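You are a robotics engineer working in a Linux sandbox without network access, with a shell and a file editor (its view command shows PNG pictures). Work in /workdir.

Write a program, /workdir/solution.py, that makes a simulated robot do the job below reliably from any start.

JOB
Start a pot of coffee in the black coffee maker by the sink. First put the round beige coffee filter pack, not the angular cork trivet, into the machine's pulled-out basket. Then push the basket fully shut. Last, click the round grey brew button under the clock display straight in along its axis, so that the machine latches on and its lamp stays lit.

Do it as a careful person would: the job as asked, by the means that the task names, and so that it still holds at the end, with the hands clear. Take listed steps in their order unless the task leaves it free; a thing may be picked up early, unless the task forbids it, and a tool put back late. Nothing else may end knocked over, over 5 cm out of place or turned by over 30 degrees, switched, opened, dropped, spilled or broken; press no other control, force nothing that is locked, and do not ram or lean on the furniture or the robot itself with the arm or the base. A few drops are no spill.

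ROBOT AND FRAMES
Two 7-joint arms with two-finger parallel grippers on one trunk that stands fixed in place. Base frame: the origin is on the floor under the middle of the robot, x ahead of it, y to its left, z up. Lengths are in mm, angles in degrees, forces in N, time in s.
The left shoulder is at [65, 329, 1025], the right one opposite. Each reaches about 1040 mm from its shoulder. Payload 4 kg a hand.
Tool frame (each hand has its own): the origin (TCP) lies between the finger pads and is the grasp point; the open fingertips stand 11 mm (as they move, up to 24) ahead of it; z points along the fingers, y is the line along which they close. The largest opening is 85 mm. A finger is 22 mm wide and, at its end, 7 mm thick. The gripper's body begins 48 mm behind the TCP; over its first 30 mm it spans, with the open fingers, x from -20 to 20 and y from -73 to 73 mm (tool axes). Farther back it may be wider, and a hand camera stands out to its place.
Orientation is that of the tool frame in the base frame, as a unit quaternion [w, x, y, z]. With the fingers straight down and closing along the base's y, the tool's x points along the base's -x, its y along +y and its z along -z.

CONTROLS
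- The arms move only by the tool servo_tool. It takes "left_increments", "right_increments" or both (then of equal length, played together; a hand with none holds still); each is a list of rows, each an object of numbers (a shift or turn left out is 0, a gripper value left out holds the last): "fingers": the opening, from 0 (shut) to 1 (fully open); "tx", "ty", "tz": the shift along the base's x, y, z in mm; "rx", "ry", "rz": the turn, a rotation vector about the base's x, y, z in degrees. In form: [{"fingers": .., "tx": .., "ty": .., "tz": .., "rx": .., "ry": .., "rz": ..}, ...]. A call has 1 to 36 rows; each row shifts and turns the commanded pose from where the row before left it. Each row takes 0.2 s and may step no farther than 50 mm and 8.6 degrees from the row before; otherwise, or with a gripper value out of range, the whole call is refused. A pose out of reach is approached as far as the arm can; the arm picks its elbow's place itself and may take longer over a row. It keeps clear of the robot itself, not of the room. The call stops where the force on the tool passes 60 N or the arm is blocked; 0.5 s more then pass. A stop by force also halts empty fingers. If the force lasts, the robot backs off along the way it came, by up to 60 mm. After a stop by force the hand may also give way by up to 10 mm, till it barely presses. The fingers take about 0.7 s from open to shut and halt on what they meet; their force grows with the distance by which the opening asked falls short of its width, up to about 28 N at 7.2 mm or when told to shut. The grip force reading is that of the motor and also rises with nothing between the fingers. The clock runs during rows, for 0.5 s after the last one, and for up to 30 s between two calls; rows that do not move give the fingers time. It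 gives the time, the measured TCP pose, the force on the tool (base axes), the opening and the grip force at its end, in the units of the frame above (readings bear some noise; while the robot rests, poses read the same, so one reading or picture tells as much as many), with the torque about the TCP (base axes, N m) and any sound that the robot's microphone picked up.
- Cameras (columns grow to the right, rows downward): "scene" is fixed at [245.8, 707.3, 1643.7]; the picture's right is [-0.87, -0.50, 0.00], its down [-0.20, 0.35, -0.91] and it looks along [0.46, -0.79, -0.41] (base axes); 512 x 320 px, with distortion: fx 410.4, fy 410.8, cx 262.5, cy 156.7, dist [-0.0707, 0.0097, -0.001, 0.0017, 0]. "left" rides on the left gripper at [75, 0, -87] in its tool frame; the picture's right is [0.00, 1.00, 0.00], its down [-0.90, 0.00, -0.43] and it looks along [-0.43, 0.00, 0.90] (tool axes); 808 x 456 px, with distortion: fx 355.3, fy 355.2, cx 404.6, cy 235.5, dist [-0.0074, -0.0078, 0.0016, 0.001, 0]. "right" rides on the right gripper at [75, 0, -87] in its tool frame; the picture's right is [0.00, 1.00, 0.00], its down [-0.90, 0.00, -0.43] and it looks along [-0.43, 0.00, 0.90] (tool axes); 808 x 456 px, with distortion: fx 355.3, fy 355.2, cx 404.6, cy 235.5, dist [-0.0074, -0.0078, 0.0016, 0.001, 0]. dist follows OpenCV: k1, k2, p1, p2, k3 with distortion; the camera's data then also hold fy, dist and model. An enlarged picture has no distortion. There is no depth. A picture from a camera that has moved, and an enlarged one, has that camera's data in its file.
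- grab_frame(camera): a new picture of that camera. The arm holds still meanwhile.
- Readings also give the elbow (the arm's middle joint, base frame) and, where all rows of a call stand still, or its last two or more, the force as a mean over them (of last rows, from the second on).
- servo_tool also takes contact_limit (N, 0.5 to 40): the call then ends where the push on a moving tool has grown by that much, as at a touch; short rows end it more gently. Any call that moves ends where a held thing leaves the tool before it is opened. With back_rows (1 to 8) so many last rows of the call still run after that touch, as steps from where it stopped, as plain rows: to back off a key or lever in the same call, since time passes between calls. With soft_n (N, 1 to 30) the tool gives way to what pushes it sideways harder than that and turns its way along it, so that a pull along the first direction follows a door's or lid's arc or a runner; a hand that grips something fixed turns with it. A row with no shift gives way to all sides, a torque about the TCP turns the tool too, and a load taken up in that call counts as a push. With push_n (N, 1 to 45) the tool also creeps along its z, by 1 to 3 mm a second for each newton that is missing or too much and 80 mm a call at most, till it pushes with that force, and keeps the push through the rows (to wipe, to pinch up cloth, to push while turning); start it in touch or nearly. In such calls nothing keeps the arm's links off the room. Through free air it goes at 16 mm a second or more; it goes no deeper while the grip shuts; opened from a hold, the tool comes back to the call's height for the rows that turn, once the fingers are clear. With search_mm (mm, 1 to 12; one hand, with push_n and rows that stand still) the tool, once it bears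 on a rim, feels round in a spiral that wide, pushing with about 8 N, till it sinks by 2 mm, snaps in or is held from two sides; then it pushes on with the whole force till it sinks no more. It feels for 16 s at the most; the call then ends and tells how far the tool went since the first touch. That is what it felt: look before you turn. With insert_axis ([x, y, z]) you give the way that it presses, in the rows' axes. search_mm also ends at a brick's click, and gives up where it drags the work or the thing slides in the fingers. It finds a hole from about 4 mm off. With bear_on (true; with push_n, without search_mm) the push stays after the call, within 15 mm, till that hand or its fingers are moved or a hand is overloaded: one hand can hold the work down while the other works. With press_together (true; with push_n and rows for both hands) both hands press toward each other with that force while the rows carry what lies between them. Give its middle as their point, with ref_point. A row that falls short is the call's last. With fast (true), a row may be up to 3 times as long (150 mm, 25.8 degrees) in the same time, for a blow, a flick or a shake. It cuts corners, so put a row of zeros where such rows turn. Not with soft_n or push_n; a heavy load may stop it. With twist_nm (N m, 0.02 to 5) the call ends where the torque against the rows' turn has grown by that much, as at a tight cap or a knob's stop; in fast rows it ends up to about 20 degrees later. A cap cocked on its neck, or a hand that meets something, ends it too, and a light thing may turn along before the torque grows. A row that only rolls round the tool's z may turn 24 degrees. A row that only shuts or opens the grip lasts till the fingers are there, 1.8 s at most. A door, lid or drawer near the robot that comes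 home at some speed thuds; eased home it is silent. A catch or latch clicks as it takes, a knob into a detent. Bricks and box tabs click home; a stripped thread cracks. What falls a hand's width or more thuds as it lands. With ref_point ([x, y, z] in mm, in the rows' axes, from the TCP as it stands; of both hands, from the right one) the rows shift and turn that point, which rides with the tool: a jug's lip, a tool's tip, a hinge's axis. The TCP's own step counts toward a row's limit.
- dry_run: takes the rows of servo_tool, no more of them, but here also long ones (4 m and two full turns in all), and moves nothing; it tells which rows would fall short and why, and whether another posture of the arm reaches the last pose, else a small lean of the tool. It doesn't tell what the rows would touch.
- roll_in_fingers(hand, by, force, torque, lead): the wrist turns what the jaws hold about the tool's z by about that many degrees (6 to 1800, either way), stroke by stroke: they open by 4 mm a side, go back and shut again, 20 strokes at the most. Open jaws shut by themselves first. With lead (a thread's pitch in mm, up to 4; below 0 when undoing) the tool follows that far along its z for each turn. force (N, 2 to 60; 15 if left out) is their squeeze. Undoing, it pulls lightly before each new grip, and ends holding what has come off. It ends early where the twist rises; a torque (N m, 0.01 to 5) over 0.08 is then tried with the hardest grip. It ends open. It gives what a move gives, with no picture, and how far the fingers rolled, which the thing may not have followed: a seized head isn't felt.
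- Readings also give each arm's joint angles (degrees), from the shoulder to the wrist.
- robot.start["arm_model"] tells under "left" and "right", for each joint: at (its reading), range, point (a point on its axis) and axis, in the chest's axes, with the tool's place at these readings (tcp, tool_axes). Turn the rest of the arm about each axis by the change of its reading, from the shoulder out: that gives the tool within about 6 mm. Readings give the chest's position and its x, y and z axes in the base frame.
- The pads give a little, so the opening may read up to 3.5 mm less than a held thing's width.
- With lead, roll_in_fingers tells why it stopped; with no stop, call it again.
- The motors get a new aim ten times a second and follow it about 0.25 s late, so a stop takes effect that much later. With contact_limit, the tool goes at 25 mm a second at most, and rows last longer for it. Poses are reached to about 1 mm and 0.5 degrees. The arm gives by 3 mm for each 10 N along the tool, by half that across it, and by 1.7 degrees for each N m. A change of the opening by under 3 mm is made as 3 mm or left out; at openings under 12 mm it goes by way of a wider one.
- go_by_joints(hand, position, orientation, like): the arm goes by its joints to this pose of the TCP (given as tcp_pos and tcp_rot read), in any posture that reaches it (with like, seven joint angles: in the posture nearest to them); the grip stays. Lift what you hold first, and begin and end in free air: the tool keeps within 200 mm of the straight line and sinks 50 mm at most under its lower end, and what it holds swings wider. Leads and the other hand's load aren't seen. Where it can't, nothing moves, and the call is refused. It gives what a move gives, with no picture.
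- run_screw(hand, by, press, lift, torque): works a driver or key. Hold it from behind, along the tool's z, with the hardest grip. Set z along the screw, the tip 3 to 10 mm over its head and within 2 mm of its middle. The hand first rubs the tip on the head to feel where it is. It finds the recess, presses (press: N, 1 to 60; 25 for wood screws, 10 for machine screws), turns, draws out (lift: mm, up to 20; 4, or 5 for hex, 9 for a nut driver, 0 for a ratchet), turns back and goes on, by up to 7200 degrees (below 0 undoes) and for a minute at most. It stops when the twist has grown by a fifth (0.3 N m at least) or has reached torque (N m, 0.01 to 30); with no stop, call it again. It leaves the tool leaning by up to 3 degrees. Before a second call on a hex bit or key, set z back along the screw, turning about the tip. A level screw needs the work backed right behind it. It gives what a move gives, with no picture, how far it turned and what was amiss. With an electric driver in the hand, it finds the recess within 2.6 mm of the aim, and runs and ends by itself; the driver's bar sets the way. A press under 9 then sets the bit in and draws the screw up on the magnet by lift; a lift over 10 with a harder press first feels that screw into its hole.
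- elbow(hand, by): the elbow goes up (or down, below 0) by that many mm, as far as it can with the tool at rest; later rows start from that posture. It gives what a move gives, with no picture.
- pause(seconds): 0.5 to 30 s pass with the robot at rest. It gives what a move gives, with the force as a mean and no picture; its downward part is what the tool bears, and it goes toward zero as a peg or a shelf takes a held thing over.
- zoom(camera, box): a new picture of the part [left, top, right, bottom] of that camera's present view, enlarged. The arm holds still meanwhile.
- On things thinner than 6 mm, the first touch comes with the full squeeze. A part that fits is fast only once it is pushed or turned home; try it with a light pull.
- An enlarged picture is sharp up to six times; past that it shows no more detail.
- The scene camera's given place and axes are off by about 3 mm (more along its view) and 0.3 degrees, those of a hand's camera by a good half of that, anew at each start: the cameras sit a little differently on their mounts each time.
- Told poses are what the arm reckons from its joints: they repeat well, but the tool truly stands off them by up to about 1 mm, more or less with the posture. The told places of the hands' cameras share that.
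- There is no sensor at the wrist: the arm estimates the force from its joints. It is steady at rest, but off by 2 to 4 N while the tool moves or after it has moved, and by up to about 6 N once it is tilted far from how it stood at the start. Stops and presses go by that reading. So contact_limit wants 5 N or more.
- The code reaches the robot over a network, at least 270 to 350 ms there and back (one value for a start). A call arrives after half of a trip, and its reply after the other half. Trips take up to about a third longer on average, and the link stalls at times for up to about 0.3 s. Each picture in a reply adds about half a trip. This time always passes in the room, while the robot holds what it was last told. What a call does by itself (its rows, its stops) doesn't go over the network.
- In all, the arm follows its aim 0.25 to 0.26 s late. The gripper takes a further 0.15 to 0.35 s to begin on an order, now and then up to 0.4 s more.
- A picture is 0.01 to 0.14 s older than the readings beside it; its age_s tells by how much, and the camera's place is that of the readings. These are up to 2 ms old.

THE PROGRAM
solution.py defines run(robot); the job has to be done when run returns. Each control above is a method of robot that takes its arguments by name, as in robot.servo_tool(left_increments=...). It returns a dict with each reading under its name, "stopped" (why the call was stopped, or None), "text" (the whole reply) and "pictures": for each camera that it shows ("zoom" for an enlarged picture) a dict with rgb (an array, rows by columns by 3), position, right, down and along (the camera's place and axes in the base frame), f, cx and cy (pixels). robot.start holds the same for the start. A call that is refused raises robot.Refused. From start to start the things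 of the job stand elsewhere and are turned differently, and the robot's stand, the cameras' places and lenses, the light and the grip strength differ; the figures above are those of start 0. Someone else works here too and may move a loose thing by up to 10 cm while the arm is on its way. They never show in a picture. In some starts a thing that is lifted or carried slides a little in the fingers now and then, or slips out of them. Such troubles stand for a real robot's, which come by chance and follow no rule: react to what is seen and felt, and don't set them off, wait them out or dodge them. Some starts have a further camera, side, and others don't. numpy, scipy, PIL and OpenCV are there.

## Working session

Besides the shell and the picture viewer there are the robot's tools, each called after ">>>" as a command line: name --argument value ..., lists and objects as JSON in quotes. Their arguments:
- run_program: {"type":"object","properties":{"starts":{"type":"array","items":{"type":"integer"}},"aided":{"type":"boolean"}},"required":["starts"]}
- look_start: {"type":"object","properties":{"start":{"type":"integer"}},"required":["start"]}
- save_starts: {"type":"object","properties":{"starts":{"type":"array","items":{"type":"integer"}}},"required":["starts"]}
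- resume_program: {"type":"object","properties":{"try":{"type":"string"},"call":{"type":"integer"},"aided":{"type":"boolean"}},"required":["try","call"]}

Start 0 reads:
t: 0.0
left_tcp_pos: [373.5, 335.3, 1129.2]
left_tcp_rot: [0.0, 0.001, 1.0, 0.001]
left_force: [0.0, 0.0, 0.0]
left_torque: [0.0, 0.0, 0.0]
left_gripper_width: 85.2
left_gripper_force: 0.1
left_joint angles: [106.1, -29.6, 69.0, 92.9, 27.8, 97.8, 144.1]
left_elbow: [125.0, 521.9, 1393.9]
right_tcp_pos: [373.8, -335.4, 1129.2]
right_tcp_rot: [0.0, 0.0, 1.0, 0.0]
right_force: [0.0, 0.0, 0.0]
right_torque: [0.0, 0.0, 0.0]
right_gripper_width: 85.2
right_gripper_force: 0.1
right_joint angles: [115.0, -40.0, 61.6, 92.7, 36.0, 105.5, 130.8]
right_elbow: [181.0, -567.8, 1351.0]
chest position: [-0.1, 0.1, 1024.7]
chest axes: [[1.0, 0.0, 0.0], [0.0, 1.0, 0.0], [0.0, 0.0, 1.0]]
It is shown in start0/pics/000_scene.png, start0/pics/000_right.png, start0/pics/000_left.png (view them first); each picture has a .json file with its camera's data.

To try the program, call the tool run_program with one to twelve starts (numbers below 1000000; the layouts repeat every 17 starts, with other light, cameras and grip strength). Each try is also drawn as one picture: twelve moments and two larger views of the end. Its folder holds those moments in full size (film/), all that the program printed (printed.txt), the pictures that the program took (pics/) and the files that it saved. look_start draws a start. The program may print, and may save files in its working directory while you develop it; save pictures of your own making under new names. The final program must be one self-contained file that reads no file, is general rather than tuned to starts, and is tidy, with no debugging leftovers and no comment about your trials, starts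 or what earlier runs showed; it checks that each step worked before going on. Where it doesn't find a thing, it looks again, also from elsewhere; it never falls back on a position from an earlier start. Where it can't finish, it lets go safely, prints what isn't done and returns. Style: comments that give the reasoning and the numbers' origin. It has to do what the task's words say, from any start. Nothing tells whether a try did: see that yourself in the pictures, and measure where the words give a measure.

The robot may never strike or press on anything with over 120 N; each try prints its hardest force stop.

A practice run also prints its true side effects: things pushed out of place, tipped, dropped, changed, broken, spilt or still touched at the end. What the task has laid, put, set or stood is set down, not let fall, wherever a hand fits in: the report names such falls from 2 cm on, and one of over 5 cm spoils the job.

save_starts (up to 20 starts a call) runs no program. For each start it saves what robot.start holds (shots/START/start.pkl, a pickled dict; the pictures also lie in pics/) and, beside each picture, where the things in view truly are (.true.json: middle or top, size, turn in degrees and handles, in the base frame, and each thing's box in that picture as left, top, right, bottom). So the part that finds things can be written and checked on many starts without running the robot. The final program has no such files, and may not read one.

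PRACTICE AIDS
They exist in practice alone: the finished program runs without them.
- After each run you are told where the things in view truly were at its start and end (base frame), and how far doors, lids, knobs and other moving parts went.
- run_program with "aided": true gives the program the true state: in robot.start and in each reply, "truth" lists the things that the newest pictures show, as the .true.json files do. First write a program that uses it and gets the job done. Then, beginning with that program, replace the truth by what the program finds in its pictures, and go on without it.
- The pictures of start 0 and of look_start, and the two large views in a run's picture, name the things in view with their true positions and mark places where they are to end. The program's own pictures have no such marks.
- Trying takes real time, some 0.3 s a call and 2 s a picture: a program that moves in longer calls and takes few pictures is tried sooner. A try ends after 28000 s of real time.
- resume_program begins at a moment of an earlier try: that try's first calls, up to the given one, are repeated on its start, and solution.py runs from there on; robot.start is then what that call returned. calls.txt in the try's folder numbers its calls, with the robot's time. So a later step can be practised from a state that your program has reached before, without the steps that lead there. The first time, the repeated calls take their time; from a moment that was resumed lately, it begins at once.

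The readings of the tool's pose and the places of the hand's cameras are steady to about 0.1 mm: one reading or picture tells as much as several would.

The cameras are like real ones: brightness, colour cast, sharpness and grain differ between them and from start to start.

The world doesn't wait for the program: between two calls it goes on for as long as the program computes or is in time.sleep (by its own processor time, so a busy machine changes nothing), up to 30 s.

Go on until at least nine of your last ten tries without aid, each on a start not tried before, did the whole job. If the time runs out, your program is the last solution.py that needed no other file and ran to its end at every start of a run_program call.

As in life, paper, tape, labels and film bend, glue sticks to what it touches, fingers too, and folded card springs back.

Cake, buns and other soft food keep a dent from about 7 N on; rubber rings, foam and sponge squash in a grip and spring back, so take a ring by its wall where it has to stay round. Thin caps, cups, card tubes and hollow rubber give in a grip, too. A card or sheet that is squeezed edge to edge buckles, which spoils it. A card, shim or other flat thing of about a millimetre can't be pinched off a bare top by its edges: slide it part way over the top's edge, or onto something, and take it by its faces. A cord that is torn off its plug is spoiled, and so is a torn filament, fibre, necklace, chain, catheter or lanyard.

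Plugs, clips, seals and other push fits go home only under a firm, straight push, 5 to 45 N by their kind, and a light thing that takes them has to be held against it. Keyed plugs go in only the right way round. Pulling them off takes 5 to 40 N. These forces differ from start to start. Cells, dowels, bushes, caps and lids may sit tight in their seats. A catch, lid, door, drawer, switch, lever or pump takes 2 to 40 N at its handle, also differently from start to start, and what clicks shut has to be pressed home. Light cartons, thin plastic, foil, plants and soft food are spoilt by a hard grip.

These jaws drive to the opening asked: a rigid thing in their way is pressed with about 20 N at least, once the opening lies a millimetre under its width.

```bash
cd /workdir; ls -laR . | head -50; cat start0/pics/*.json; nproc; free -g; python3 -V; pip list 2>/dev/null | head -80
```

```text
.:
total 16
drwxr-xr-x  4 agent agent 4096 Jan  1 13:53 .
drwxr-xr-x 22 root  root  4096 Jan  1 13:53 ..
drwxr-xr-x  2 agent agent 4096 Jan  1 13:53 pics
drwxr-xr-x  3 agent agent 4096 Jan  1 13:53 start0

./pics:
total 8
drwxr-xr-x 2 agent agent 4096 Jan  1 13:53 .
drwxr-xr-x 4 agent agent 4096 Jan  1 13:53 ..

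./start0:
total 12
drwxr-xr-x 3 agent agent 4096 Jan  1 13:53 .
drwxr-xr-x 4 agent agent 4096 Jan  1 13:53 ..
drwxr-xr-x 2 agent agent 4096 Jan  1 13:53 pics

./start0/pics:
total 1360
drwxr-xr-x 2 agent agent   4096 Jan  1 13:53 .
drwxr-xr-x 3 agent agent   4096 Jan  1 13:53 ..
-rw-r--r-- 1 agent agent    270 Jan  1  1970 000_left.json
-rw-r--r-- 1 agent agent 566781 Jan  1  1970 000_left.png
-rw-r--r-- 1 agent agent    270 Jan  1  1970 000_right.json
-rw-r--r-- 1 agent agent 554472 Jan  1  1970 000_right.png
-rw-r--r-- 1 agent agent    274 Jan  1  1970 000_scene.json
-rw-r--r-- 1 agent agent 241813 Jan  1  1970 000_scene.png
{"position": [298.0, 335.7, 1217.1], "right": [-0.0011, 1.0, 0.0022], "down": [0.903, 0.0001, 0.4297], "along": [0.4297, 0.0023, -0.9029], "f": 355.3, "cx": 404.6, "cy": 235.5, "fy": 355.2, "dist": [-0.0074, -0.0078, 0.0016, 0.001, 0], "model": "radial", "age_s": 0.018}{"position": [299.2, -335.5, 1216.2], "right": [-0.0016, 1.0, -0.0], "down": [0.9024, 0.0015, 0.4311], "along": [0.4311, 0.0006, -0.9024], "f": 355.3, "cx": 404.6, "cy": 235.5, "fy": 355.2, "dist": [-0.0074, -0.0078, 0.0016, 0.001, 0], "model": "radial", "age_s": 0.029}{"position": [245.8, 707.3, 1643.7], "right": [-0.8658, -0.5004, 0.0], "down": [-0.2038, 0.3526, -0.9133], "along": [0.457, -0.7908, -0.4073], "f": 410.4, "cx": 262.5, "cy": 156.7, "fy": 410.8, "dist": [-0.0707, 0.0097, -0.001, 0.0017, 0], "model": "radial", "age_s": 0.119}2
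               total        used        free      shared  buff/cache   available
Mem:               3           0           3           0           0           3
Swap:              0           0           0
Python 3.13.15
```

View /workdir/start0/pics/000_scene.png

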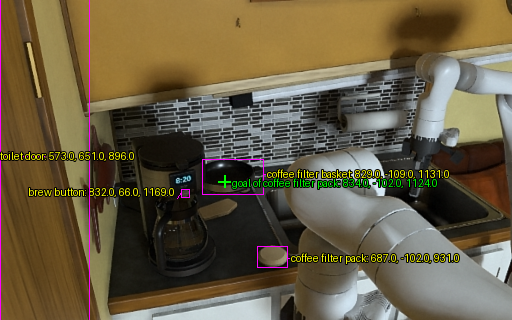

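View /workdir/start0/pics/000_right.png

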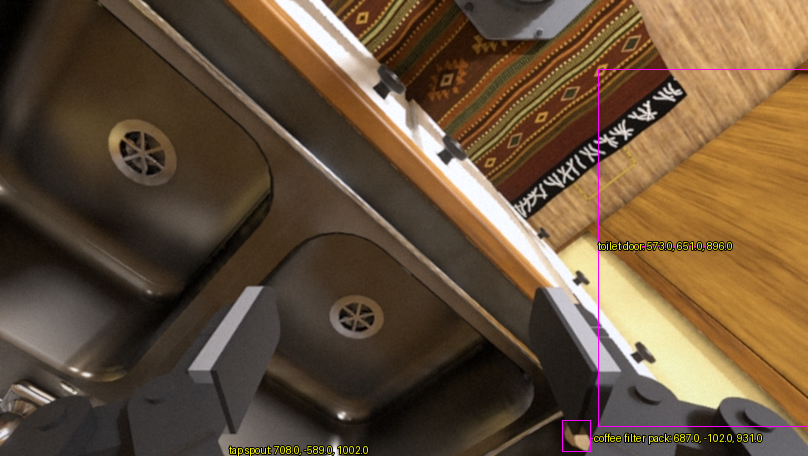

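View /workdir/start0/pics/000_left.png

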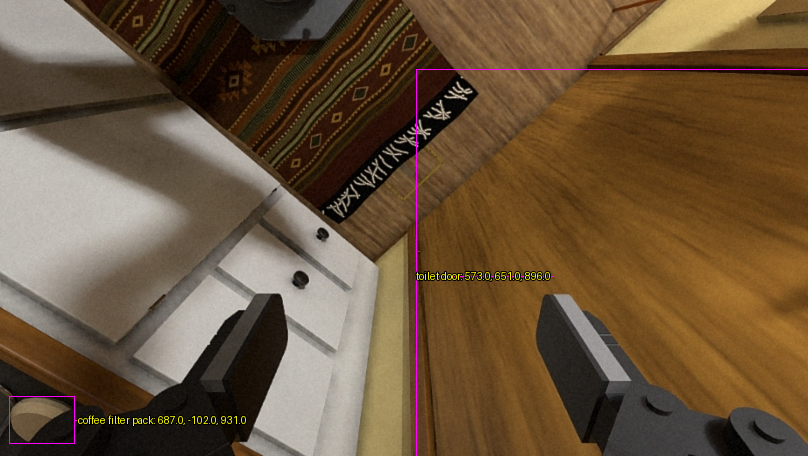

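>>> save_starts --starts '[0,1,2,3,4,5,6,7,8,9,10,11,12,13,14,15,16]'

```text
shots/0: start.pkl, pics/000_scene.true.json, pics/000_right.true.json, pics/000_left.true.json
shots/1: start.pkl, pics/000_scene.true.json, pics/000_right.true.json, pics/000_left.true.json
shots/2: start.pkl, pics/000_scene.true.json, pics/000_right.true.json, pics/000_left.true.json
shots/3: start.pkl, pics/000_scene.true.json, pics/000_right.true.json, pics/000_left.true.json
shots/4: start.pkl, pics/000_scene.true.json, pics/000_right.true.json, pics/000_left.true.json
shots/5: start.pkl, pics/000_scene.true.json, pics/000_right.true.json, pics/000_left.true.json
shots/6: start.pkl, pics/000_scene.true.json, pics/000_right.true.json, pics/000_left.true.json
shots/7: start.pkl, pics/000_scene.true.json, pics/000_right.true.json, pics/000_left.true.json
shots/8: start.pkl, pics/000_scene.true.json, pics/000_right.true.json, pics/000_left.true.json, pics/000_side.true.json
shots/9: start.pkl, pics/000_scene.true.json, pics/000_right.true.json, pics/000_left.true.json
shots/10: start.pkl, pics/000_scene.true.json, pics/000_right.true.json, pics/000_left.true.json
shots/11: start.pkl, pics/000_scene.true.json, pics/000_right.true.json, pics/000_left.true.json
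shots/12: start.pkl, pics/000_scene.true.json, pics/000_right.true.json, pics/000_left.true.json
shots/13: start.pkl, pics/000_scene.true.json, pics/000_right.true.json, pics/000_left.true.json
shots/14: start.pkl, pics/000_scene.true.json, pics/000_right.true.json, pics/000_left.true.json
shots/15: start.pkl, pics/000_scene.true.json, pics/000_right.true.json, pics/000_left.true.json, pics/000_side.true.json
shots/16: start.pkl, pics/000_scene.true.json, pics/000_right.true.json, pics/000_left.true.json
```

>>> look_start --start 1

```text
t: 0.0
left_tcp_pos: [373.9, 334.9, 1129.2]
left_tcp_rot: [0.001, 0.001, 1.0, 0.0]
left_force: [0.0, 0.0, 0.0]
left_torque: [0.0, 0.0, 0.0]
left_gripper_width: 85.3
left_gripper_force: 0.0
left_joint angles: [-107.6, -17.8, -80.2, 89.8, -17.6, 93.1, -153.0]
left_elbow: [90.9, 199.1, 1424.0]
right_tcp_pos: [498.7, -335.1, 1129.3]
right_tcp_rot: [0.0, 0.0, 1.0, 0.0]
right_force: [0.0, 0.0, 0.0]
right_torque: [0.0, 0.0, 0.0]
right_gripper_width: 85.3
right_gripper_force: 0.1
right_joint angles: [39.2, 24.9, 66.6, 72.1, -23.0, 96.9, -157.5]
right_elbow: [208.2, -222.1, 1404.0]
chest position: [-0.0, 0.1, 1024.9]
chest axes: [[1.0, 0.0, 0.0], [0.0, 1.0, 0.0], [0.0, 0.0, 1.0]]
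pictures: runs/002_start1/pics/000_scene.png, runs/002_start1/pics/000_right.png, runs/002_start1/pics/000_left.png
```

```bash
cd /workdir; ls shots/0 shots/0/pics; cat shots/0/pics/*.true.json; echo; python3 -c "
import pickle
d=pickle.load(open('shots/0/start.pkl','rb'))
for k,v in d.items():
    if k=='pictures':
        for c,p in v.items(): print(c,{a:(b.shape if hasattr(b,'shape') and a=='rgb' else b) for a,b in p.items()})
    else: print(k,repr(v))
"
python3 -c "
import numpy, scipy, cv2, PIL; print(numpy.__version__, scipy.__version__, cv2.__version__, PIL.__version__)
try:
  import matplotlib; print('mpl')
except Exception as e: print(e)
"
```

```text
shots/0:
pics
start.pkl

shots/0/pics:
000_left.json
000_left.png
000_left.true.json
000_right.json
000_right.png
000_right.true.json
000_scene.json
000_scene.png
000_scene.true.json
{"time_s": 0.0, "things": [{"name": "coffee filter pack", "centre": [687.0, -102.0, 931.0], "size": [84.0, 80.0, 20.0], "yaw": 130.0, "tilt": 2, "foot_top_z": [920.0, 943.0], "box": [9, 396, 74, 443]}, {"name": "inside of the coffee filter basket", "top": [834.0, -102.0, 1124.0], "size": [92.0, 92.0], "yaw": -123.0}, {"name": "coffee filter basket", "centre": [829.0, -109.0, 1131.0], "handles": [[781.0, -183.0, 1139.0]], "moves": "slides", "axis": [-0.54, -0.84, 0.0], "now": 140.0, "shut_open": [0.0, 140.0]}, {"name": "brew button", "centre": [832.0, 66.0, 1169.0], "handles": [[831.0, 66.0, 1169.0]], "moves": "slides", "axis": [0.84, -0.54, 0.0], "now": -0.0, "shut_open": [0.0, 3.0]}, {"name": "tap spout", "centre": [708.0, -589.0, 1002.0], "handles": [[707.0, -584.0, 1021.0]], "moves": "turns", "axis": [0.0, 0.0, 1.0], "pivot": [726.0, -702.0, 963.0], "now": 0.0, "shut_open": [0.0, 80.0]}, {"name": "toilet door", "centre": [573.0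, 651.0, 896.0], "moves": "turns", "axis": [0.0, 0.0, 1.0], "pivot": [819.0, 375.0, 0.0], "now": 0.0, "shut_open": [0.0, 100.0], "box": [416, 69, 832, 484]}]}{"time_s": 0.0, "things": [{"name": "coffee filter pack", "centre": [687.0, -102.0, 931.0], "size": [84.0, 80.0, 20.0], "yaw": 130.0, "tilt": 2, "foot_top_z": [920.0, 943.0], "box": [562, 420, 590, 451]}, {"name": "inside of the coffee filter basket", "top": [834.0, -102.0, 1124.0], "size": [92.0, 92.0], "yaw": -123.0}, {"name": "coffee filter basket", "centre": [829.0, -109.0, 1131.0], "handles": [[781.0, -183.0, 1139.0]], "moves": "slides", "axis": [-0.54, -0.84, 0.0], "now": 140.0, "shut_open": [0.0, 140.0]}, {"name": "brew button", "centre": [832.0, 66.0, 1169.0], "handles": [[831.0, 66.0, 1169.0]], "moves": "slides", "axis": [0.84, -0.54, 0.0], "now": -0.0, "shut_open": [0.0, 3.0]}, {"name": "tap spout", "centre": [708.0, -589.0, 1002.0], "handles": [[707.0, -584.0, 1021.0]], "moves": "turns", "axis": [0.0, 0.0, 1.0], "pivot": [726.0, -702.0, 963.0], "now": 0.0, "shut_open": [0.0, 80.0], "box": [229, 467, 251, 483]}, {"name": "toilet door", "centre": [573.0, 651.0, 896.0], "moves": "turns", "axis": [0.0, 0.0, 1.0], "pivot": [819.0, 375.0, 0.0], "now": 0.0, "shut_open": [0.0, 100.0], "box": [598, 69, 832, 426]}]}{"time_s": 0.0, "things": [{"name": "coffee filter pack", "centre": [687.0, -102.0, 931.0], "size": [84.0, 80.0, 20.0], "yaw": 130.0, "tilt": 2, "foot_top_z": [920.0, 943.0], "box": [257, 246, 287, 267]}, {"name": "inside of the coffee filter basket", "top": [834.0, -102.0, 1124.0], "size": [92.0, 92.0], "yaw": -123.0}, {"name": "coffee filter basket", "centre": [829.0, -109.0, 1131.0], "handles": [[781.0, -183.0, 1139.0]], "moves": "slides", "axis": [-0.54, -0.84, 0.0], "now": 140.0, "shut_open": [0.0,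 140.0], "box": [202, 159, 263, 194]}, {"name": "brew button", "centre": [832.0, 66.0, 1169.0], "handles": [[831.0, 66.0, 1169.0]], "moves": "slides", "axis": [0.84, -0.54, 0.0], "now": -0.0, "shut_open": [0.0, 3.0], "box": [181, 189, 189, 197]}, {"name": "tap spout", "centre": [708.0, -589.0, 1002.0], "handles": [[707.0, -584.0, 1021.0]], "moves": "turns", "axis": [0.0, 0.0, 1.0], "pivot": [726.0, -702.0, 963.0], "now": 0.0, "shut_open": [0.0, 80.0]}, {"name": "toilet door", "centre": [573.0, 651.0, 896.0], "moves": "turns", "axis": [0.0, 0.0, 1.0], "pivot": [819.0, 375.0, 0.0], "now": 0.0, "shut_open": [0.0, 100.0], "box": [0, -11, 89, 324]}]}
stopped None
text 't: 0.0\nleft_tcp_pos: [373.5, 335.3, 1129.2]\nleft_tcp_rot: [0.0, 0.001, 1.0, 0.001]\nleft_force: [0.0, 0.0, 0.0]\nleft_torque: [0.0, 0.0, 0.0]\nleft_gripper_width: 85.2\nleft_gripper_force: 0.1\nleft_joint angles: [106.1, -29.6, 69.0, 92.9, 27.8, 97.8, 144.1]\nleft_elbow: [125.0, 521.9, 1393.9]\nright_tcp_pos: [373.8, -335.4, 1129.2]\nright_tcp_rot: [0.0, 0.0, 1.0, 0.0]\nright_force: [0.0, 0.0, 0.0]\nright_torque: [0.0, 0.0, 0.0]\nright_gripper_width: 85.2\nright_gripper_force: 0.1\nright_joint angles: [115.0, -40.0, 61.6, 92.7, 36.0, 105.5, 130.8]\nright_elbow: [181.0, -567.8, 1351.0]\nchest position: [-0.1, 0.1, 1024.7]\nchest axes: [[1.0, 0.0, 0.0], [0.0, 1.0, 0.0], [0.0, 0.0, 1.0]]'
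t 0.0
left_tcp_pos [373.5, 335.3, 1129.2]
left_tcp_rot [0.0, 0.001, 1.0, 0.001]
left_force [0.0, 0.0, 0.0]
left_torque [0.0, 0.0, 0.0]
left_gripper_width 85.2
left_gripper_force 0.1
left_joint angles [106.1, -29.6, 69.0, 92.9, 27.8, 97.8, 144.1]
left_elbow [125.0, 521.9, 1393.9]
right_tcp_pos [373.8, -335.4, 1129.2]
right_tcp_rot [0.0, 0.0, 1.0, 0.0]
right_force [0.0, 0.0, 0.0]
right_torque [0.0, 0.0, 0.0]
right_gripper_width 85.2
right_gripper_force 0.1
right_joint angles [115.0, -40.0, 61.6, 92.7, 36.0, 105.5, 130.8]
right_elbow [181.0, -567.8, 1351.0]
chest position [-0.1, 0.1, 1024.7]
chest axes [[1.0, 0.0, 0.0], [0.0, 1.0, 0.0], [0.0, 0.0, 1.0]]
scene {'position': array([ 245.8,  707.3, 1643.7]), 'right': array([-0.8658, -0.5004,  0.    ]), 'down': array([-0.2038,  0.3526, -0.9133]), 'along': array([ 0.457 , -0.7908, -0.4073]), 'f': 410.4, 'cx': 262.5, 'cy': 156.7, 'fy': 410.8, 'dist': array([-0.0707,  0.0097, -0.001 ,  0.0017,  0.    ]), 'model': 'radial', 'age_s': 0.119, 'rgb': (320, 512, 3)}
right {'position': array([ 299.2, -335.5, 1216.2]), 'right': array([-0.0016,  1.    , -0.    ]), 'down': array([0.9024, 0.0015, 0.4311]), 'along': array([ 4.311e-01,  6.000e-04, -9.024e-01]), 'f': 355.3, 'cx': 404.6, 'cy': 235.5, 'fy': 355.2, 'dist': array([-0.0074, -0.0078,  0.0016,  0.001 ,  0.    ]), 'model': 'radial', 'age_s': 0.029, 'rgb': (456, 808, 3)}
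left {'position': array([ 298. ,  335.7, 1217.1]), 'right': array([-0.0011,  1.    ,  0.0022]), 'down': array([9.030e-01, 1.000e-04, 4.297e-01]), 'along': array([ 0.4297,  0.0023, -0.9029]), 'f': 355.3, 'cx': 404.6, 'cy': 235.5, 'fy': 355.2, 'dist': array([-0.0074, -0.0078,  0.0016,  0.001 ,  0.    ]), 'model': 'radial', 'age_s': 0.018, 'rgb': (456, 808, 3)}
arm_model {'left': {'at': [106.11, -29.6, 68.96, 92.85, 27.83, 97.8, 144.11], 'range': [[-175.0, 175.0], [-126.0, 126.0], [-175.0, 175.0], [2.0, 145.0], [-175.0, 175.0], [-117.0, 117.0], [-175.0, 175.0]], 'point': [[60.0, 330.0, -128.4], [65.2, 328.5, 0.0], [100.1, 426.6, 182.9], [125.3, 522.1, 368.8], [288.9, 396.5, 399.6], [373.8, 334.7, 413.8], [373.6, 335.0, 246.3]], 'axis': [[0.0, 0.0, -1.0], [0.9607, -0.2775, 0.0], [0.1371, 0.4746, 0.8695], [0.5701, 0.68, -0.461], [0.8022, -0.5818, 0.1338], [0.5869, 0.8097, 0.0018], [-0.0005, 0.0026, -1.0]], 'slides': [False, False, False, False, False, False, False], 'tcp': [373.5, 335.4, 104.3], 'tool_axes': [[-1.0, 0.0009, 0.0005], [0.0009, 1.0, 0.0026], [-0.0005, 0.0026, -1.0]]}, 'right': {'at': [115.04, -40.02, 61.61, 92.75, 35.99, 105.54, 130.77], 'range': [[-175.0, 175.0], [-126.0, 126.0], [-175.0, 175.0], [2.0, 145.0], [-175.0, 175.0], [-117.0, 117.0], [-175.0, 175.0]], 'point': [[60.0, -330.0, -128.4], [64.9, -327.7, 0.0], [127.9, -447.6, 161.1], [180.6, -567.6, 325.8], [307.2, -413.0, 385.4], [373.7, -335.6, 413.9], [373.7, -335.4, 246.4]], 'axis': [[0.0, 0.0, 1.0], [-0.906, -0.4232, 0.0], [-0.2721, 0.5827, -0.7658], [-0.7158, 0.4092, 0.5658], [-0.6293, -0.7293, -0.2687], [-0.7571, 0.6533, -0.0002], [-0.0007, -0.0005, 1.0]], 'slides': [False, False, False, False, False, False, False], 'tcp': [373.8, -335.4, 104.4], 'tool_axes': [[-1.0, 0.0005, -0.0007], [0.0005, 1.0,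 0.0005], [0.0007, 0.0005, -1.0]]}}
2.3.5 1.16.1 4.12.0 12.3.0
No module named 'matplotlib'
```

```bash
cd /workdir; python3 -c "
import json,pickle,numpy as np
for s in range(17):
    d=pickle.load(open(f'shots/{s}/start.pkl','rb'))
    print('==',s, d['left_tcp_pos'],d['right_tcp_pos'], 'scene',d['pictures']['scene']['position'],d['pictures']['scene']['along'])
    seen=set()
    for c in d['pictures']:
        t=json.load(open(f'shots/{s}/pics/000_{c}.true.json'))
        for o in (t if isinstance(t,list) else t.get('things',t)):
            k=o.get('name')
            if k in seen: continue
            seen.add(k); print('  ',c,{a:b for a,b in o.items() if a not in ('box',)})
" | cut -c1-330 | head -150
```

```text
== 0 [373.5, 335.3, 1129.2] [373.8, -335.4, 1129.2] scene [ 245.8  707.3 1643.7] [ 0.457  -0.7908 -0.4073]
   scene {'name': 'coffee filter pack', 'centre': [687.0, -102.0, 931.0], 'size': [84.0, 80.0, 20.0], 'yaw': 130.0, 'tilt': 2, 'foot_top_z': [920.0, 943.0]}
   scene {'name': 'inside of the coffee filter basket', 'top': [834.0, -102.0, 1124.0], 'size': [92.0, 92.0], 'yaw': -123.0}
   scene {'name': 'coffee filter basket', 'centre': [829.0, -109.0, 1131.0], 'handles': [[781.0, -183.0, 1139.0]], 'moves': 'slides', 'axis': [-0.54, -0.84, 0.0], 'now': 140.0, 'shut_open': [0.0, 140.0]}
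   scene {'name': 'brew button', 'centre': [832.0, 66.0, 1169.0], 'handles': [[831.0, 66.0, 1169.0]], 'moves': 'slides', 'axis': [0.84, -0.54, 0.0], 'now': -0.0, 'shut_open': [0.0, 3.0]}
   scene {'name': 'tap spout', 'centre': [708.0, -589.0, 1002.0], 'handles': [[707.0, -584.0, 1021.0]], 'moves': 'turns', 'axis': [0.0, 0.0, 1.0], 'pivot': [726.0, -702.0, 963.0], 'now': 0.0, 'shut_open': [0.0, 80.0]}
   scene {'name': 'toilet door', 'centre': [573.0, 651.0, 896.0], 'moves': 'turns', 'axis': [0.0, 0.0, 1.0], 'pivot': [819.0, 375.0, 0.0], 'now': 0.0, 'shut_open': [0.0, 100.0]}
== 1 [373.9, 334.9, 1129.2] [498.7, -335.1, 1129.3] scene [ -68.1 1033.6 1493.9] [ 0.5285 -0.8227 -0.2096]
   scene {'name': 'coffee filter pack', 'centre': [712.0, -41.0, 931.0], 'size': [84.0, 80.0, 20.0], 'yaw': -140.0, 'tilt': 2, 'foot_top_z': [920.0, 943.0]}
   scene {'name': 'coffee filter basket', 'centre': [829.0, -109.0, 1131.0], 'handles': [[781.0, -183.0, 1139.0]], 'moves': 'slides', 'axis': [-0.54, -0.84, 0.0], 'now': 140.0, 'shut_open': [0.0, 140.0]}
   scene {'name': 'brew button', 'centre': [832.0, 66.0, 1169.0], 'handles': [[831.0, 66.0, 1169.0]], 'moves': 'slides', 'axis': [0.84, -0.54, 0.0], 'now': -0.0, 'shut_open': [0.0, 3.0]}
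   scene {'name': 'tap spout', 'centre': [708.0, -589.0, 1002.0], 'handles': [[707.0, -584.0, 1021.0]], 'moves': 'turns', 'axis': [0.0, 0.0, 1.0], 'pivot': [726.0, -702.0, 963.0], 'now': 0.0, 'shut_open': [0.0, 80.0]}
   scene {'name': 'toilet door', 'centre': [573.0, 651.0, 896.0], 'moves': 'turns', 'axis': [0.0, 0.0, 1.0], 'pivot': [819.0, 375.0, 0.0], 'now': 0.0, 'shut_open': [0.0, 100.0]}
   scene {'name': 'hot tap', 'centre': [797.0, -631.0, 969.0], 'handles': [[797.0, -631.0, 973.0]], 'moves': 'turns', 'axis': [0.0, 0.0, 1.0], 'pivot': [797.0, -631.0, 953.0], 'now': 0.0, 'shut_open': [0.0, 120.0]}
== 2 [373.3, 334.8, 1130.2] [498.8, -335.3, 1129.4] scene [-100.   827.9 1863.5] [ 0.568  -0.6951 -0.4407]
   scene {'name': 'coffee filter pack', 'centre': [763.0, -175.0, 930.0], 'size': [84.0, 80.0, 20.0], 'yaw': 136.0, 'tilt': 0, 'foot_top_z': [920.0, 940.0]}
   scene {'name': 'inside of the coffee filter basket', 'top': [834.0, -102.0, 1124.0], 'size': [92.0, 92.0], 'yaw': -123.0}
   scene {'name': 'coffee filter basket', 'centre': [829.0, -109.0, 1131.0], 'handles': [[781.0, -183.0, 1139.0]], 'moves': 'slides', 'axis': [-0.54, -0.84, 0.0], 'now': 140.0, 'shut_open': [0.0, 140.0]}
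   scene {'name': 'brew button', 'centre': [832.0, 66.0, 1169.0], 'handles': [[831.0, 66.0, 1169.0]], 'moves': 'slides', 'axis': [0.84, -0.54, 0.0], 'now': -0.0, 'shut_open': [0.0, 3.0]}
   scene {'name': 'tap spout', 'centre': [708.0, -589.0, 1002.0], 'handles': [[707.0, -584.0, 1021.0]], 'moves': 'turns', 'axis': [0.0, 0.0, 1.0], 'pivot': [726.0, -702.0, 963.0], 'now': 0.0, 'shut_open': [0.0, 80.0]}
   scene {'name': 'toilet door', 'centre': [573.0, 651.0, 896.0], 'moves': 'turns', 'axis': [0.0, 0.0, 1.0], 'pivot': [819.0, 375.0, 0.0], 'now': 0.0, 'shut_open': [0.0, 100.0]}
   scene {'name': 'hot tap', 'centre': [797.0, -631.0, 969.0], 'handles': [[797.0, -631.0, 973.0]], 'moves': 'turns', 'axis': [0.0, 0.0, 1.0], 'pivot': [797.0, -631.0, 953.0], 'now': 0.0, 'shut_open': [0.0, 120.0]}
== 3 [374.0, 335.6, 1129.2] [499.1, -335.4, 1129.3] scene [-292.2 -867.5 1601.6] [ 0.6683  0.6673 -0.3288]
   scene {'name': 'coffee filter pack', 'centre': [647.0, -176.0, 933.0], 'size': [84.0, 80.0, 20.0], 'yaw': -133.0, 'tilt': 1, 'foot_top_z': [922.0, 943.0]}
   scene {'name': 'coffee filter basket', 'centre': [829.0, -179.0, 1131.0], 'handles': [[781.0, -253.0, 1139.0]], 'moves': 'slides', 'axis': [-0.54, -0.84, 0.0], 'now': 140.0, 'shut_open': [0.0, 140.0]}
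   scene {'name': 'toilet door', 'centre': [573.0, 580.0, 896.0], 'moves': 'turns', 'axis': [0.0, 0.0, 1.0], 'pivot': [819.0, 304.0, 0.0], 'now': 0.0, 'shut_open': [0.0, 100.0]}
   scene {'name': 'tap spout', 'centre': [708.0, -660.0, 1002.0], 'handles': [[707.0, -654.0, 1021.0]], 'moves': 'turns', 'axis': [0.0, 0.0, 1.0], 'pivot': [726.0, -773.0, 963.0], 'now': 0.0, 'shut_open': [0.0, 80.0]}
== 4 [373.2, 335.6, 1129.2] [499.0, -335.5, 1129.2] scene [  21.8  888.2 1886.2] [ 0.4561 -0.7001 -0.5494]
   scene {'name': 'coffee filter pack', 'centre': [694.0, -95.0, 930.0], 'size': [84.0, 80.0, 20.0], 'yaw': 125.0, 'tilt': 0, 'foot_top_z': [920.0, 940.0]}
   scene {'name': 'inside of the coffee filter basket', 'top': [834.0, -102.0, 1124.0], 'size': [92.0, 92.0], 'yaw': -123.0}
   scene {'name': 'coffee filter basket', 'centre': [829.0, -109.0, 1131.0], 'handles': [[781.0, -183.0, 1139.0]], 'moves': 'slides', 'axis': [-0.54, -0.84, 0.0], 'now': 140.0, 'shut_open': [0.0, 140.0]}
   scene {'name': 'brew button', 'centre': [832.0, 66.0, 1169.0], 'handles': [[831.0, 66.0, 1169.0]], 'moves': 'slides', 'axis': [0.84, -0.54, 0.0], 'now': -0.0, 'shut_open': [0.0, 3.0]}
   scene {'name': 'tap spout', 'centre': [708.0, -589.0, 1002.0], 'handles': [[707.0, -584.0, 1021.0]], 'moves': 'turns', 'axis': [0.0, 0.0, 1.0], 'pivot': [726.0, -702.0, 963.0], 'now': 0.0, 'shut_open': [0.0, 80.0]}
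   scene {'name': 'toilet door', 'centre': [573.0, 651.0, 896.0], 'moves': 'turns', 'axis': [0.0, 0.0, 1.0], 'pivot': [819.0, 375.0, 0.0], 'now': 0.0, 'shut_open': [0.0, 100.0]}
   scene {'name': 'hot tap', 'centre': [797.0, -631.0, 969.0], 'handles': [[797.0, -631.0, 973.0]], 'moves': 'turns', 'axis': [0.0, 0.0, 1.0], 'pivot': [797.0, -631.0, 953.0], 'now': 0.0, 'shut_open': [0.0, 120.0]}
== 5 [374.1, 335.2, 1130.0] [374.3, -335.4, 1129.6] scene [ 129.4  575.2 1733. ] [ 0.4951 -0.6196 -0.609 ]
   scene {'name': 'coffee filter pack', 'centre': [757.0, -229.0, 930.0], 'size': [84.0, 80.0, 20.0], 'yaw': 24.0, 'tilt': 0, 'foot_top_z': [920.0, 940.0]}
   scene {'name': 'inside of the coffee filter basket', 'top': [798.0, -138.0, 1124.0], 'size': [92.0, 92.0], 'yaw': -123.0}
   scene {'name': 'coffee filter basket', 'centre': [794.0, -144.0, 1131.0], 'handles': [[746.0, -218.0, 1139.0]], 'moves': 'slides', 'axis': [-0.54, -0.84, 0.0], 'now': 140.0, 'shut_open': [0.0, 140.0]}
   scene {'name': 'toilet door', 'centre': [537.0, 615.0, 896.0], 'moves': 'turns', 'axis': [0.0, 0.0, 1.0], 'pivot': [783.0, 339.0, 0.0], 'now': 0.0, 'shut_open': [0.0, 100.0]}
   scene {'name': 'tap spout', 'centre': [673.0, -624.0, 1002.0], 'handles': [[672.0, -619.0, 1021.0]], 'moves': 'turns', 'axis': [0.0, 0.0, 1.0], 'pivot': [691.0, -738.0, 963.0], 'now': 0.0, 'shut_open': [0.0, 80.0]}
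== 6 [373.4, 335.3, 1129.1] [373.7, -335.4, 1129.1] scene [ 264.7  704.4 1654.3] [ 0.4585 -0.7944 -0.3983]
   scene {'name': 'coffee filter pack', 'centre': [780.0, -145.0, 930.0], 'size': [84.0, 80.0, 20.0], 'yaw': 24.0, 'tilt': 0, 'foot_top_z': [920.0, 940.0]}
   scene {'name': 'inside of the coffee filter basket', 'top': [869.0, -138.0, 1124.0], 'size': [92.0, 92.0], 'yaw': -123.0}
   scene {'name': 'coffee filter basket', 'centre': [865.0, -144.0, 1131.0], 'handles': [[817.0, -218.0, 1139.0]], 'moves': 'slides', 'axis': [-0.54, -0.84, 0.0], 'now': 140.0, 'shut_open': [0.0, 140.0]}
   scene {'name': 'brew button', 'centre': [868.0, 30.0, 1169.0], 'handles': [[866.0, 31.0, 1169.0]], 'moves': 'slides', 'axis': [0.84, -0.54, 0.0], 'now': -0.0, 'shut_open': [0.0, 3.0]}
   scene {'name': 'toilet door', 'centre': [608.0, 615.0, 896.0], 'moves': 'turns', 'axis': [0.0, 0.0, 1.0], 'pivot': [854.0, 339.0, 0.0], 'now': 0.0, 'shut_open': [0.0, 100.0]}
== 7 [373.6, 335.5, 1129.1] [498.6, -335.5, 1128.8] scene [ 213.6  680.5 1657.6] [ 0.4659 -0.7844 -0.4094]
   scene {'name': 'coffee filter pack', 'centre': [721.0, -120.0, 931.0], 'size': [84.0, 80.0, 20.0], 'yaw': -123.0, 'tilt': 2, 'foot_top_z': [920.0, 942.0]}
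   scene {'name': 'inside of the coffee filter basket', 'top': [869.0, -138.0, 1124.0], 'size': [92.0, 92.0], 'yaw': -123.0}
   scene {'name': 'coffee filter basket', 'centre': [865.0, -144.0, 1131.0], 'handles': [[817.0, -218.0, 1139.0]], 'moves': 'slides', 'axis': [-0.54, -0.84, 0.0], 'now': 140.0, 'shut_open': [0.0, 140.0]}
   scene {'name': 'brew button', 'centre': [868.0, 30.0, 1169.0], 'handles': [[866.0, 31.0, 1169.0]], 'moves': 'slides', 'axis': [0.84, -0.54, 0.0], 'now': -0.0, 'shut_open': [0.0, 3.0]}
   scene {'name': 'tap spout', 'centre': [744.0, -624.0, 1002.0], 'handles': [[743.0, -619.0, 1021.0]], 'moves': 'turns', 'axis': [0.0, 0.0, 1.0], 'pivot': [762.0, -738.0, 963.0], 'now': 0.0, 'shut_open': [0.0, 80.0]}
   scene {'name': 'toilet door', 'centre': [608.0, 615.0, 896.0], 'moves': 'turns', 'axis': [0.0, 0.0, 1.0], 'pivot': [854.0, 339.0, 0.0], 'now': 0.0, 'shut_open': [0.0, 100.0]}
== 8 [373.6, 335.6, 1129.3] [498.9, -335.6, 1129.2] scene [-383.5 1265.  1673.5] [ 0.5827 -0.7694 -0.2618]
   scene {'name': 'coffee filter pack', 'centre': [740.0, -127.0, 930.0], 'size': [84.0, 80.0, 20.0], 'yaw': 179.0, 'tilt': 0, 'foot_top_z': [920.0, 940.0]}
   scene {'name': 'inside of the coffee filter basket', 'top': [834.0, -102.0, 1124.0], 'size': [92.0, 92.0], 'yaw': -123.0}
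   scene {'name': 'coffee filter basket', 'centre': [829.0, -109.0, 1131.0], 'handles': [[781.0, -183.0, 1139.0]], 'moves': 'slides', 'axis': [-0.54, -0.84, 0.0], 'now': 140.0, 'shut_open': [0.0, 140.0]}
   scene {'name': 'tap spout', 'centre': [708.0, -589.0, 1002.0], 'handles': [[707.0, -584.0, 1021.0]], 'moves': 'turns', 'axis': [0.0, 0.0, 1.0], 'pivot': [726.0, -702.0, 963.0], 'now': 0.0, 'shut_open': [0.0, 80.0]}
   scene {'name': 'toilet door', 'centre': [573.0, 651.0, 896.0], 'moves': 'turns', 'axis': [0.0, 0.0, 1.0], 'pivot': [819.0, 375.0, 0.0], 'now': 0.0, 'shut_open': [0.0, 100.0]}
   scene {'name': 'hot tap', 'centre': [797.0, -631.0, 969.0], 'handles': [[797.0, -631.0, 973.0]], 'moves': 'turns', 'axis': [0.0, 0.0, 1.0], 'pivot': [797.0, -631.0, 953.0], 'now': 0.0, 'shut_open': [0.0, 120.0]}
== 9 [373.1, 335.3, 1129.1] [499.1, -335.4, 1129.5] scene [ 228.5  728.6 1545.4] [ 0.4634 -0.7853 -0.4105]
   scene {'name': 'coffee filter pack', 'centre': [716.0, -128.0, 931.0], 'size': [84.0, 80.0, 20.0], 'yaw': -44.0, 'tilt': 1, 'foot_top_z': [920.0, 942.0]}
   scene {'name': 'coffee filter basket', 'centre': [829.0, -179.0, 1131.0], 'handles': [[781.0, -253.0, 1139.0]], 'moves': 'slides', 'axis': [-0.54, -0.84, 0.0], 'now': 140.0, 'shut_open': [0.0, 140.0]}
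   scene {'name': 'brew button', 'centre': [832.0, -5.0, 1169.0], 'handles': [[831.0, -4.0, 1169.0]], 'moves': 'slides', 'axis': [0.84, -0.54, 0.0], 'now': -0.0, 'shut_open': [0.0, 3.0]}
   scene {'name': 'toilet door', 'centre': [573.0, 580.0, 896.0], 'moves': 'turns', 'axis': [0.0, 0.0, 1.0], 'pivot': [819.0, 304.0, 0.0], 'now': 0.0, 'shut_open': [0.0, 100.0]}
   scene {'name': 'tap spout', 'centre': [708.0, -660.0, 1002.0], 'handles': [[707.0, -654.0, 1021.0]], 'moves': 'turns', 'axis': [0.0, 0.0, 1.0], 'pivot': [726.0, -773.0, 963.0], 'now': 0.0, 'shut_open': [0.0, 80.0]}
== 10 [373.9, 335.4, 1129.3] [373.5, -335.5, 1129.1] scene [ 228.   661.9 1700.3] [ 0.4889 -0.7619 -0.4249]
   scene {'name': 'coffee filter pack', 'centre': [819.0, -198.0, 930.0], 'size': [84.0, 80.0, 20.0], 'yaw': 59.0, 'tilt': 0, 'foot_top_z': [920.0, 940.0]}
   scene {'name': 'inside of the coffee filter basket', 'top': [834.0, -102.0, 1124.0], 'size': [92.0, 92.0], 'yaw': -123.0}
   scene {'name': 'coffee filter basket', 'centre': [829.0, -109.0, 1131.0], 'handles': [[781.0, -183.0, 1139.0]], 'moves': 'slides', 'axis': [-0.54, -0.84, 0.0], 'now': 140.0, 'shut_open': [0.0, 140.0]}
   scene {'name': 'brew button', 'centre': [832.0, 66.0, 1169.0], 'handles': [[831.0, 66.0, 1169.0]], 'moves': 'slides', 'axis': [0.84, -0.54, 0.0], 'now': -0.0, 'shut_open': [0.0, 3.0]}
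   scene {'name': 'tap spout', 'centre': [708.0, -589.0, 1002.0], 'handles': [[707.0, -584.0, 1021.0]], 'moves': 'turns', 'axis': [0.0, 0.0, 1.0], 'pivot': [726.0, -702.0, 963.0], 'now': 0.0, 'shut_open': [0.0, 80.0]}
   scene {'name': 'toilet door', 'centre': [573.0, 651.0, 896.0], 'moves': 'turns', 'axis': [0.0, 0.0, 1.0], 'pivot': [819.0, 375.0, 0.0], 'now': 0.0, 'shut_open': [0.0, 100.0]}
== 11 [373.7, 335.8, 1129.3] [373.9, -335.5, 1129.1] scene [ 274.4  721.3 1635.6] [ 0.4286 -0.8082 -0.4039]
   scene {'name': 'coffee filter pack', 'centre': [706.0, -96.0, 930.0], 'size': [84.0, 80.0, 20.0], 'yaw': 62.0, 'tilt': 0, 'foot_top_z': [920.0, 940.0]}
   scene {'name': 'inside of the coffee filter basket', 'top': [834.0, -102.0, 1124.0], 'size': [92.0, 92.0], 'yaw': -123.0}
   scene {'name': 'coffee filter basket', 'centre': [829.0, -109.0, 1131.0], 'handles': [[781.0, -183.0, 1139.0]], 'moves': 'slides', 'axis': [-0.54, -0.84, 0.0], 'now': 140.0, 'shut_open': [0.0, 140.0]}
   scene {'name': 'brew button', 'centre': [832.0, 66.0, 1169.0], 'handles': [[831.0, 66.0, 1169.0]], 'moves': 'slides', 'axis': [0.84, -0.54, 0.0], 'now': -0.0, 'shut_open': [0.0, 3.0]}
   scene {'name': 'tap spout', 'centre': [708.0, -589.0, 1002.0], 'handles': [[707.0, -584.0, 1021.0]], 'moves': 'turns', 'axis': [0.0, 0.0, 1.0], 'pivot': [726.0, -702.0, 963.0], 'now': 0.0, 'shut_open': [0.0, 80.0]}
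   scene {'name': 'toilet door', 'centre': [573.0, 651.0, 896.0], 'moves': 'turns', 'axis': [0.0, 0.0, 1.0], 'pivot': [819.0, 375.0, 0.0], 'now': 0.0, 'shut_open': [0.0, 100.0]}
== 12 [373.8, 335.3, 1129.3] [373.9, -335.6, 1129.1] scene [-644.8 1600.3 1985.1] [ 0.591  -0.7303 -0.3425]
   scene {'name': 'coffee filter pack', 'centre': [795.0, -130.0, 930.0], 'size': [84.0, 80.0, 20.0], 'yaw': 39.0, 'tilt': 0, 'foot_top_z': [920.0, 940.0]}
   scene {'name': 'coffee filter basket', 'centre': [865.0, -144.0, 1131.0], 'handles': [[817.0, -218.0, 1139.0]], 'moves': 'slides', 'axis': [-0.54, -0.84, 0.0], 'now': 140.0, 'shut_open': [0.0, 140.0]}
   scene {'name': 'toilet door', 'centre': [608.0, 615.0, 896.0], 'moves': 'turns', 'axis': [0.0, 0.0, 1.0], 'pivot': [854.0, 339.0, 0.0], 'now': 0.0, 'shut_open': [0.0, 100.0]}
== 13 [373.0, 335.3, 1129.2] [498.8, -335.4, 1129.2] scene [ 251.1  669.5 1669.9] [ 0.4368 -0.7916 -0.4273]
   scene {'name': 'coffee filter pack', 'centre': [731.0, -110.0, 931.0], 'size': [84.0, 80.0, 20.0], 'yaw': 138.0, 'tilt': 2, 'foot_top_z': [920.0, 942.0]}
   scene {'name': 'inside of the coffee filter basket', 'top': [834.0, -173.0, 1124.0], 'size': [92.0, 92.0], 'yaw': -123.0}
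   scene {'name': 'coffee filter basket', 'centre': [829.0, -179.0, 1131.0], 'handles': [[781.0, -253.0, 1139.0]], 'moves': 'slides', 'axis': [-0.54, -0.84, 0.0], 'now': 140.0, 'shut_open': [0.0, 140.0]}
   scene {'name': 'brew button', 'centre': [832.0, -5.0, 1169.0], 'handles': [[831.0, -4.0, 1169.0]], 'moves': 'slides', 'axis': [0.84, -0.54, 0.0], 'now': -0.0, 'shut_open': [0.0, 3.0]}
   scene {'name': 'toilet door', 'centre': [573.0, 580.0, 896.0], 'moves': 'turns', 'axis': [0.0, 0.0, 1.0], 'pivot': [819.0, 304.0, 0.0], 'now': 0.0, 'shut_open': [0.0, 100.0]}
   scene {'name': 'tap spout', 'centre': [708.0, -660.0, 1002.0], 'handles': [[707.0, -654.0, 1021.0]], 'moves': 'turns', 'axis': [0.0, 0.0, 1.0], 'pivot': [726.0, -773.0, 963.0], 'now': 0.0, 'shut_open': [0.0, 80.0]}
== 14 [373.4, 335.4, 1129.2] [373.7, -334.6, 1129.7] scene [  52.4 -785.7 1428.5] [ 0.542   0.7996 -0.2585]
   scene {'name': 'coffee filter pack', 'centre': [675.0, -96.0, 931.0], 'size': [84.0, 80.0, 20.0], 'yaw': -28.0, 'tilt': 2, 'foot_top_z': [920.0, 942.0]}
   scene {'name': 'coffee filter basket', 'centre': [794.0, -144.0, 1131.0], 'handles': [[746.0, -218.0, 1139.0]], 'moves': 'slides', 'axis': [-0.54, -0.84, 0.0], 'now': 140.0, 'shut_open': [0.0, 140.0]}
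   scene {'name': 'toilet door', 'centre': [537.0, 615.0, 896.0], 'moves': 'turns', 'axis': [0.0, 0.0, 1.0], 'pivot': [783.0, 339.0, 0.0], 'now': 0.0, 'shut_open': [0.0, 100.0]}
   scene {'name': 'tap spout', 'centre': [673.0, -624.0, 1002.0], 'handles': [[672.0, -619.0, 1021.0]], 'moves': 'turns', 'axis': [0.0, 0.0, 1.0], 'pivot': [691.0, -738.0, 963.0], 'now': 0.0, 'shut_open': [0.0, 80.0]}
== 15 [373.5, 335.5, 1129.2] [373.6, -335.5, 1128.9] scene [ -69.9  783.6 1949.1] [ 0.4719 -0.6221 -0.6247]
   scene {'name': 'coffee filter pack', 'centre': [835.0, -244.0, 930.0], 'size': [84.0, 80.0, 20.0], 'yaw': -76.0, 'tilt': 0, 'foot_top_z': [920.0, 940.0]}
   scene {'name': 'inside of the coffee filter basket', 'top': [869.0, -138.0, 1124.0], 'size': [92.0, 92.0], 'yaw': -123.0}
   scene {'name': 'coffee filter basket', 'centre': [865.0, -144.0, 1131.0], 'handles': [[817.0, -218.0, 1139.0]], 'moves': 'slides', 'axis': [-0.54, -0.84, 0.0], 'now': 140.0, 'shut_open': [0.0, 140.0]}
   scene {'name': 'brew button', 'centre': [868.0, 30.0, 1169.0], 'handles': [[866.0, 31.0, 1169.0]], 'moves': 'slides', 'axis': [0.84, -0.54, 0.0], 'now': -0.0, 'shut_open': [0.0, 3.0]}
   scene {'name': 'toilet door', 'centre': [608.0, 615.0, 896.0], 'moves': 'turns', 'axis': [0.0, 0.0, 1.0], 'pivot': [854.0, 339.0, 0.0], 'now': 0.0, 'shut_open': [0.0, 100.0]}
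== 16 [373.6, 334.9, 1129.4] [374.1, -335.4, 1129.4] scene [ 266.3  651.2 1736.4] [ 0.4492 -0.7531 -0.4807]
   scene {'name': 'coffee filter pack', 'centre': [762.0, -148.0, 930.0], 'size': [84.0, 80.0, 20.0], 'yaw': 74.0, 'tilt': 0, 'foot_top_z': [920.0, 940.0]}
   scene {'name': 'inside of the coffee filter basket', 'top': [834.0, -102.0, 1124.0], 'size': [92.0, 92.0], 'yaw': -123.0}
   scene {'name': 'coffee filter basket', 'centre': [829.0, -109.0, 1131.0], 'handles': [[781.0, -183.0, 1139.0]], 'moves': 'slides', 'axis': [-0.54, -0.84, 0.0], 'now': 140.0, 'shut_open': [0.0, 140.0]}
   scene {'name': 'brew button', 'centre': [832.0, 66.0, 1169.0], 'handles': [[831.0, 66.0, 1169.0]], 'moves': 'slides', 'axis': [0.84, -0.54, 0.0], 'now': -0.0, 'shut_open': [0.0, 3.0]}
   scene {'name': 'tap spout', 'centre': [708.0, -589.0, 1002.0], 'handles': [[707.0, -584.0, 1021.0]], 'moves': 'turns', 'axis': [0.0, 0.0, 1.0], 'pivot': [726.0, -702.0, 963.0], 'now': 0.0, 'shut_open': [0.0, 80.0]}
   scene {'name': 'toilet door', 'centre': [573.0, 651.0, 896.0], 'moves': 'turns', 'axis': [0.0, 0.0, 1.0], 'pivot': [819.0, 375.0, 0.0], 'now': 0.0, 'shut_open': [0.0, 100.0]}
```

```bash
cd /workdir; mkdir -p dev; python3 -c "
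from PIL import Image, ImageDraw
ims=[]
for s in range(17):
    im=Image.open(f'shots/{s}/pics/000_scene.png').convert('RGB'); ImageDraw.Draw(im).text((5,5),str(s),fill=(255,0,0)); ims.append(im)
ims.append(Image.open('shots/8/pics/000_side.png').convert('RGB'));ims.append(Image.open('shots/15/pics/000_side.png').convert('RGB'))
print([i.size for i in ims])
for k in range(2):
    W=Image.new('RGB',(512*3,320*4))
    for i,im in enumerate(ims[k*10:k*10+10]): W.paste(im.resize((512,320)),((i%3)*512,(i//3)*320))
    W.save(f'dev/m{k}.png')
"
```

```text
[(512, 320), (512, 320), (512, 320), (512, 320), (512, 320), (512, 320), (512, 320), (512, 320), (512, 320), (512, 320), (512, 320), (512, 320), (512, 320), (512, 320), (512, 320), (512, 320), (512, 320), (480, 320), (480, 320)]
```

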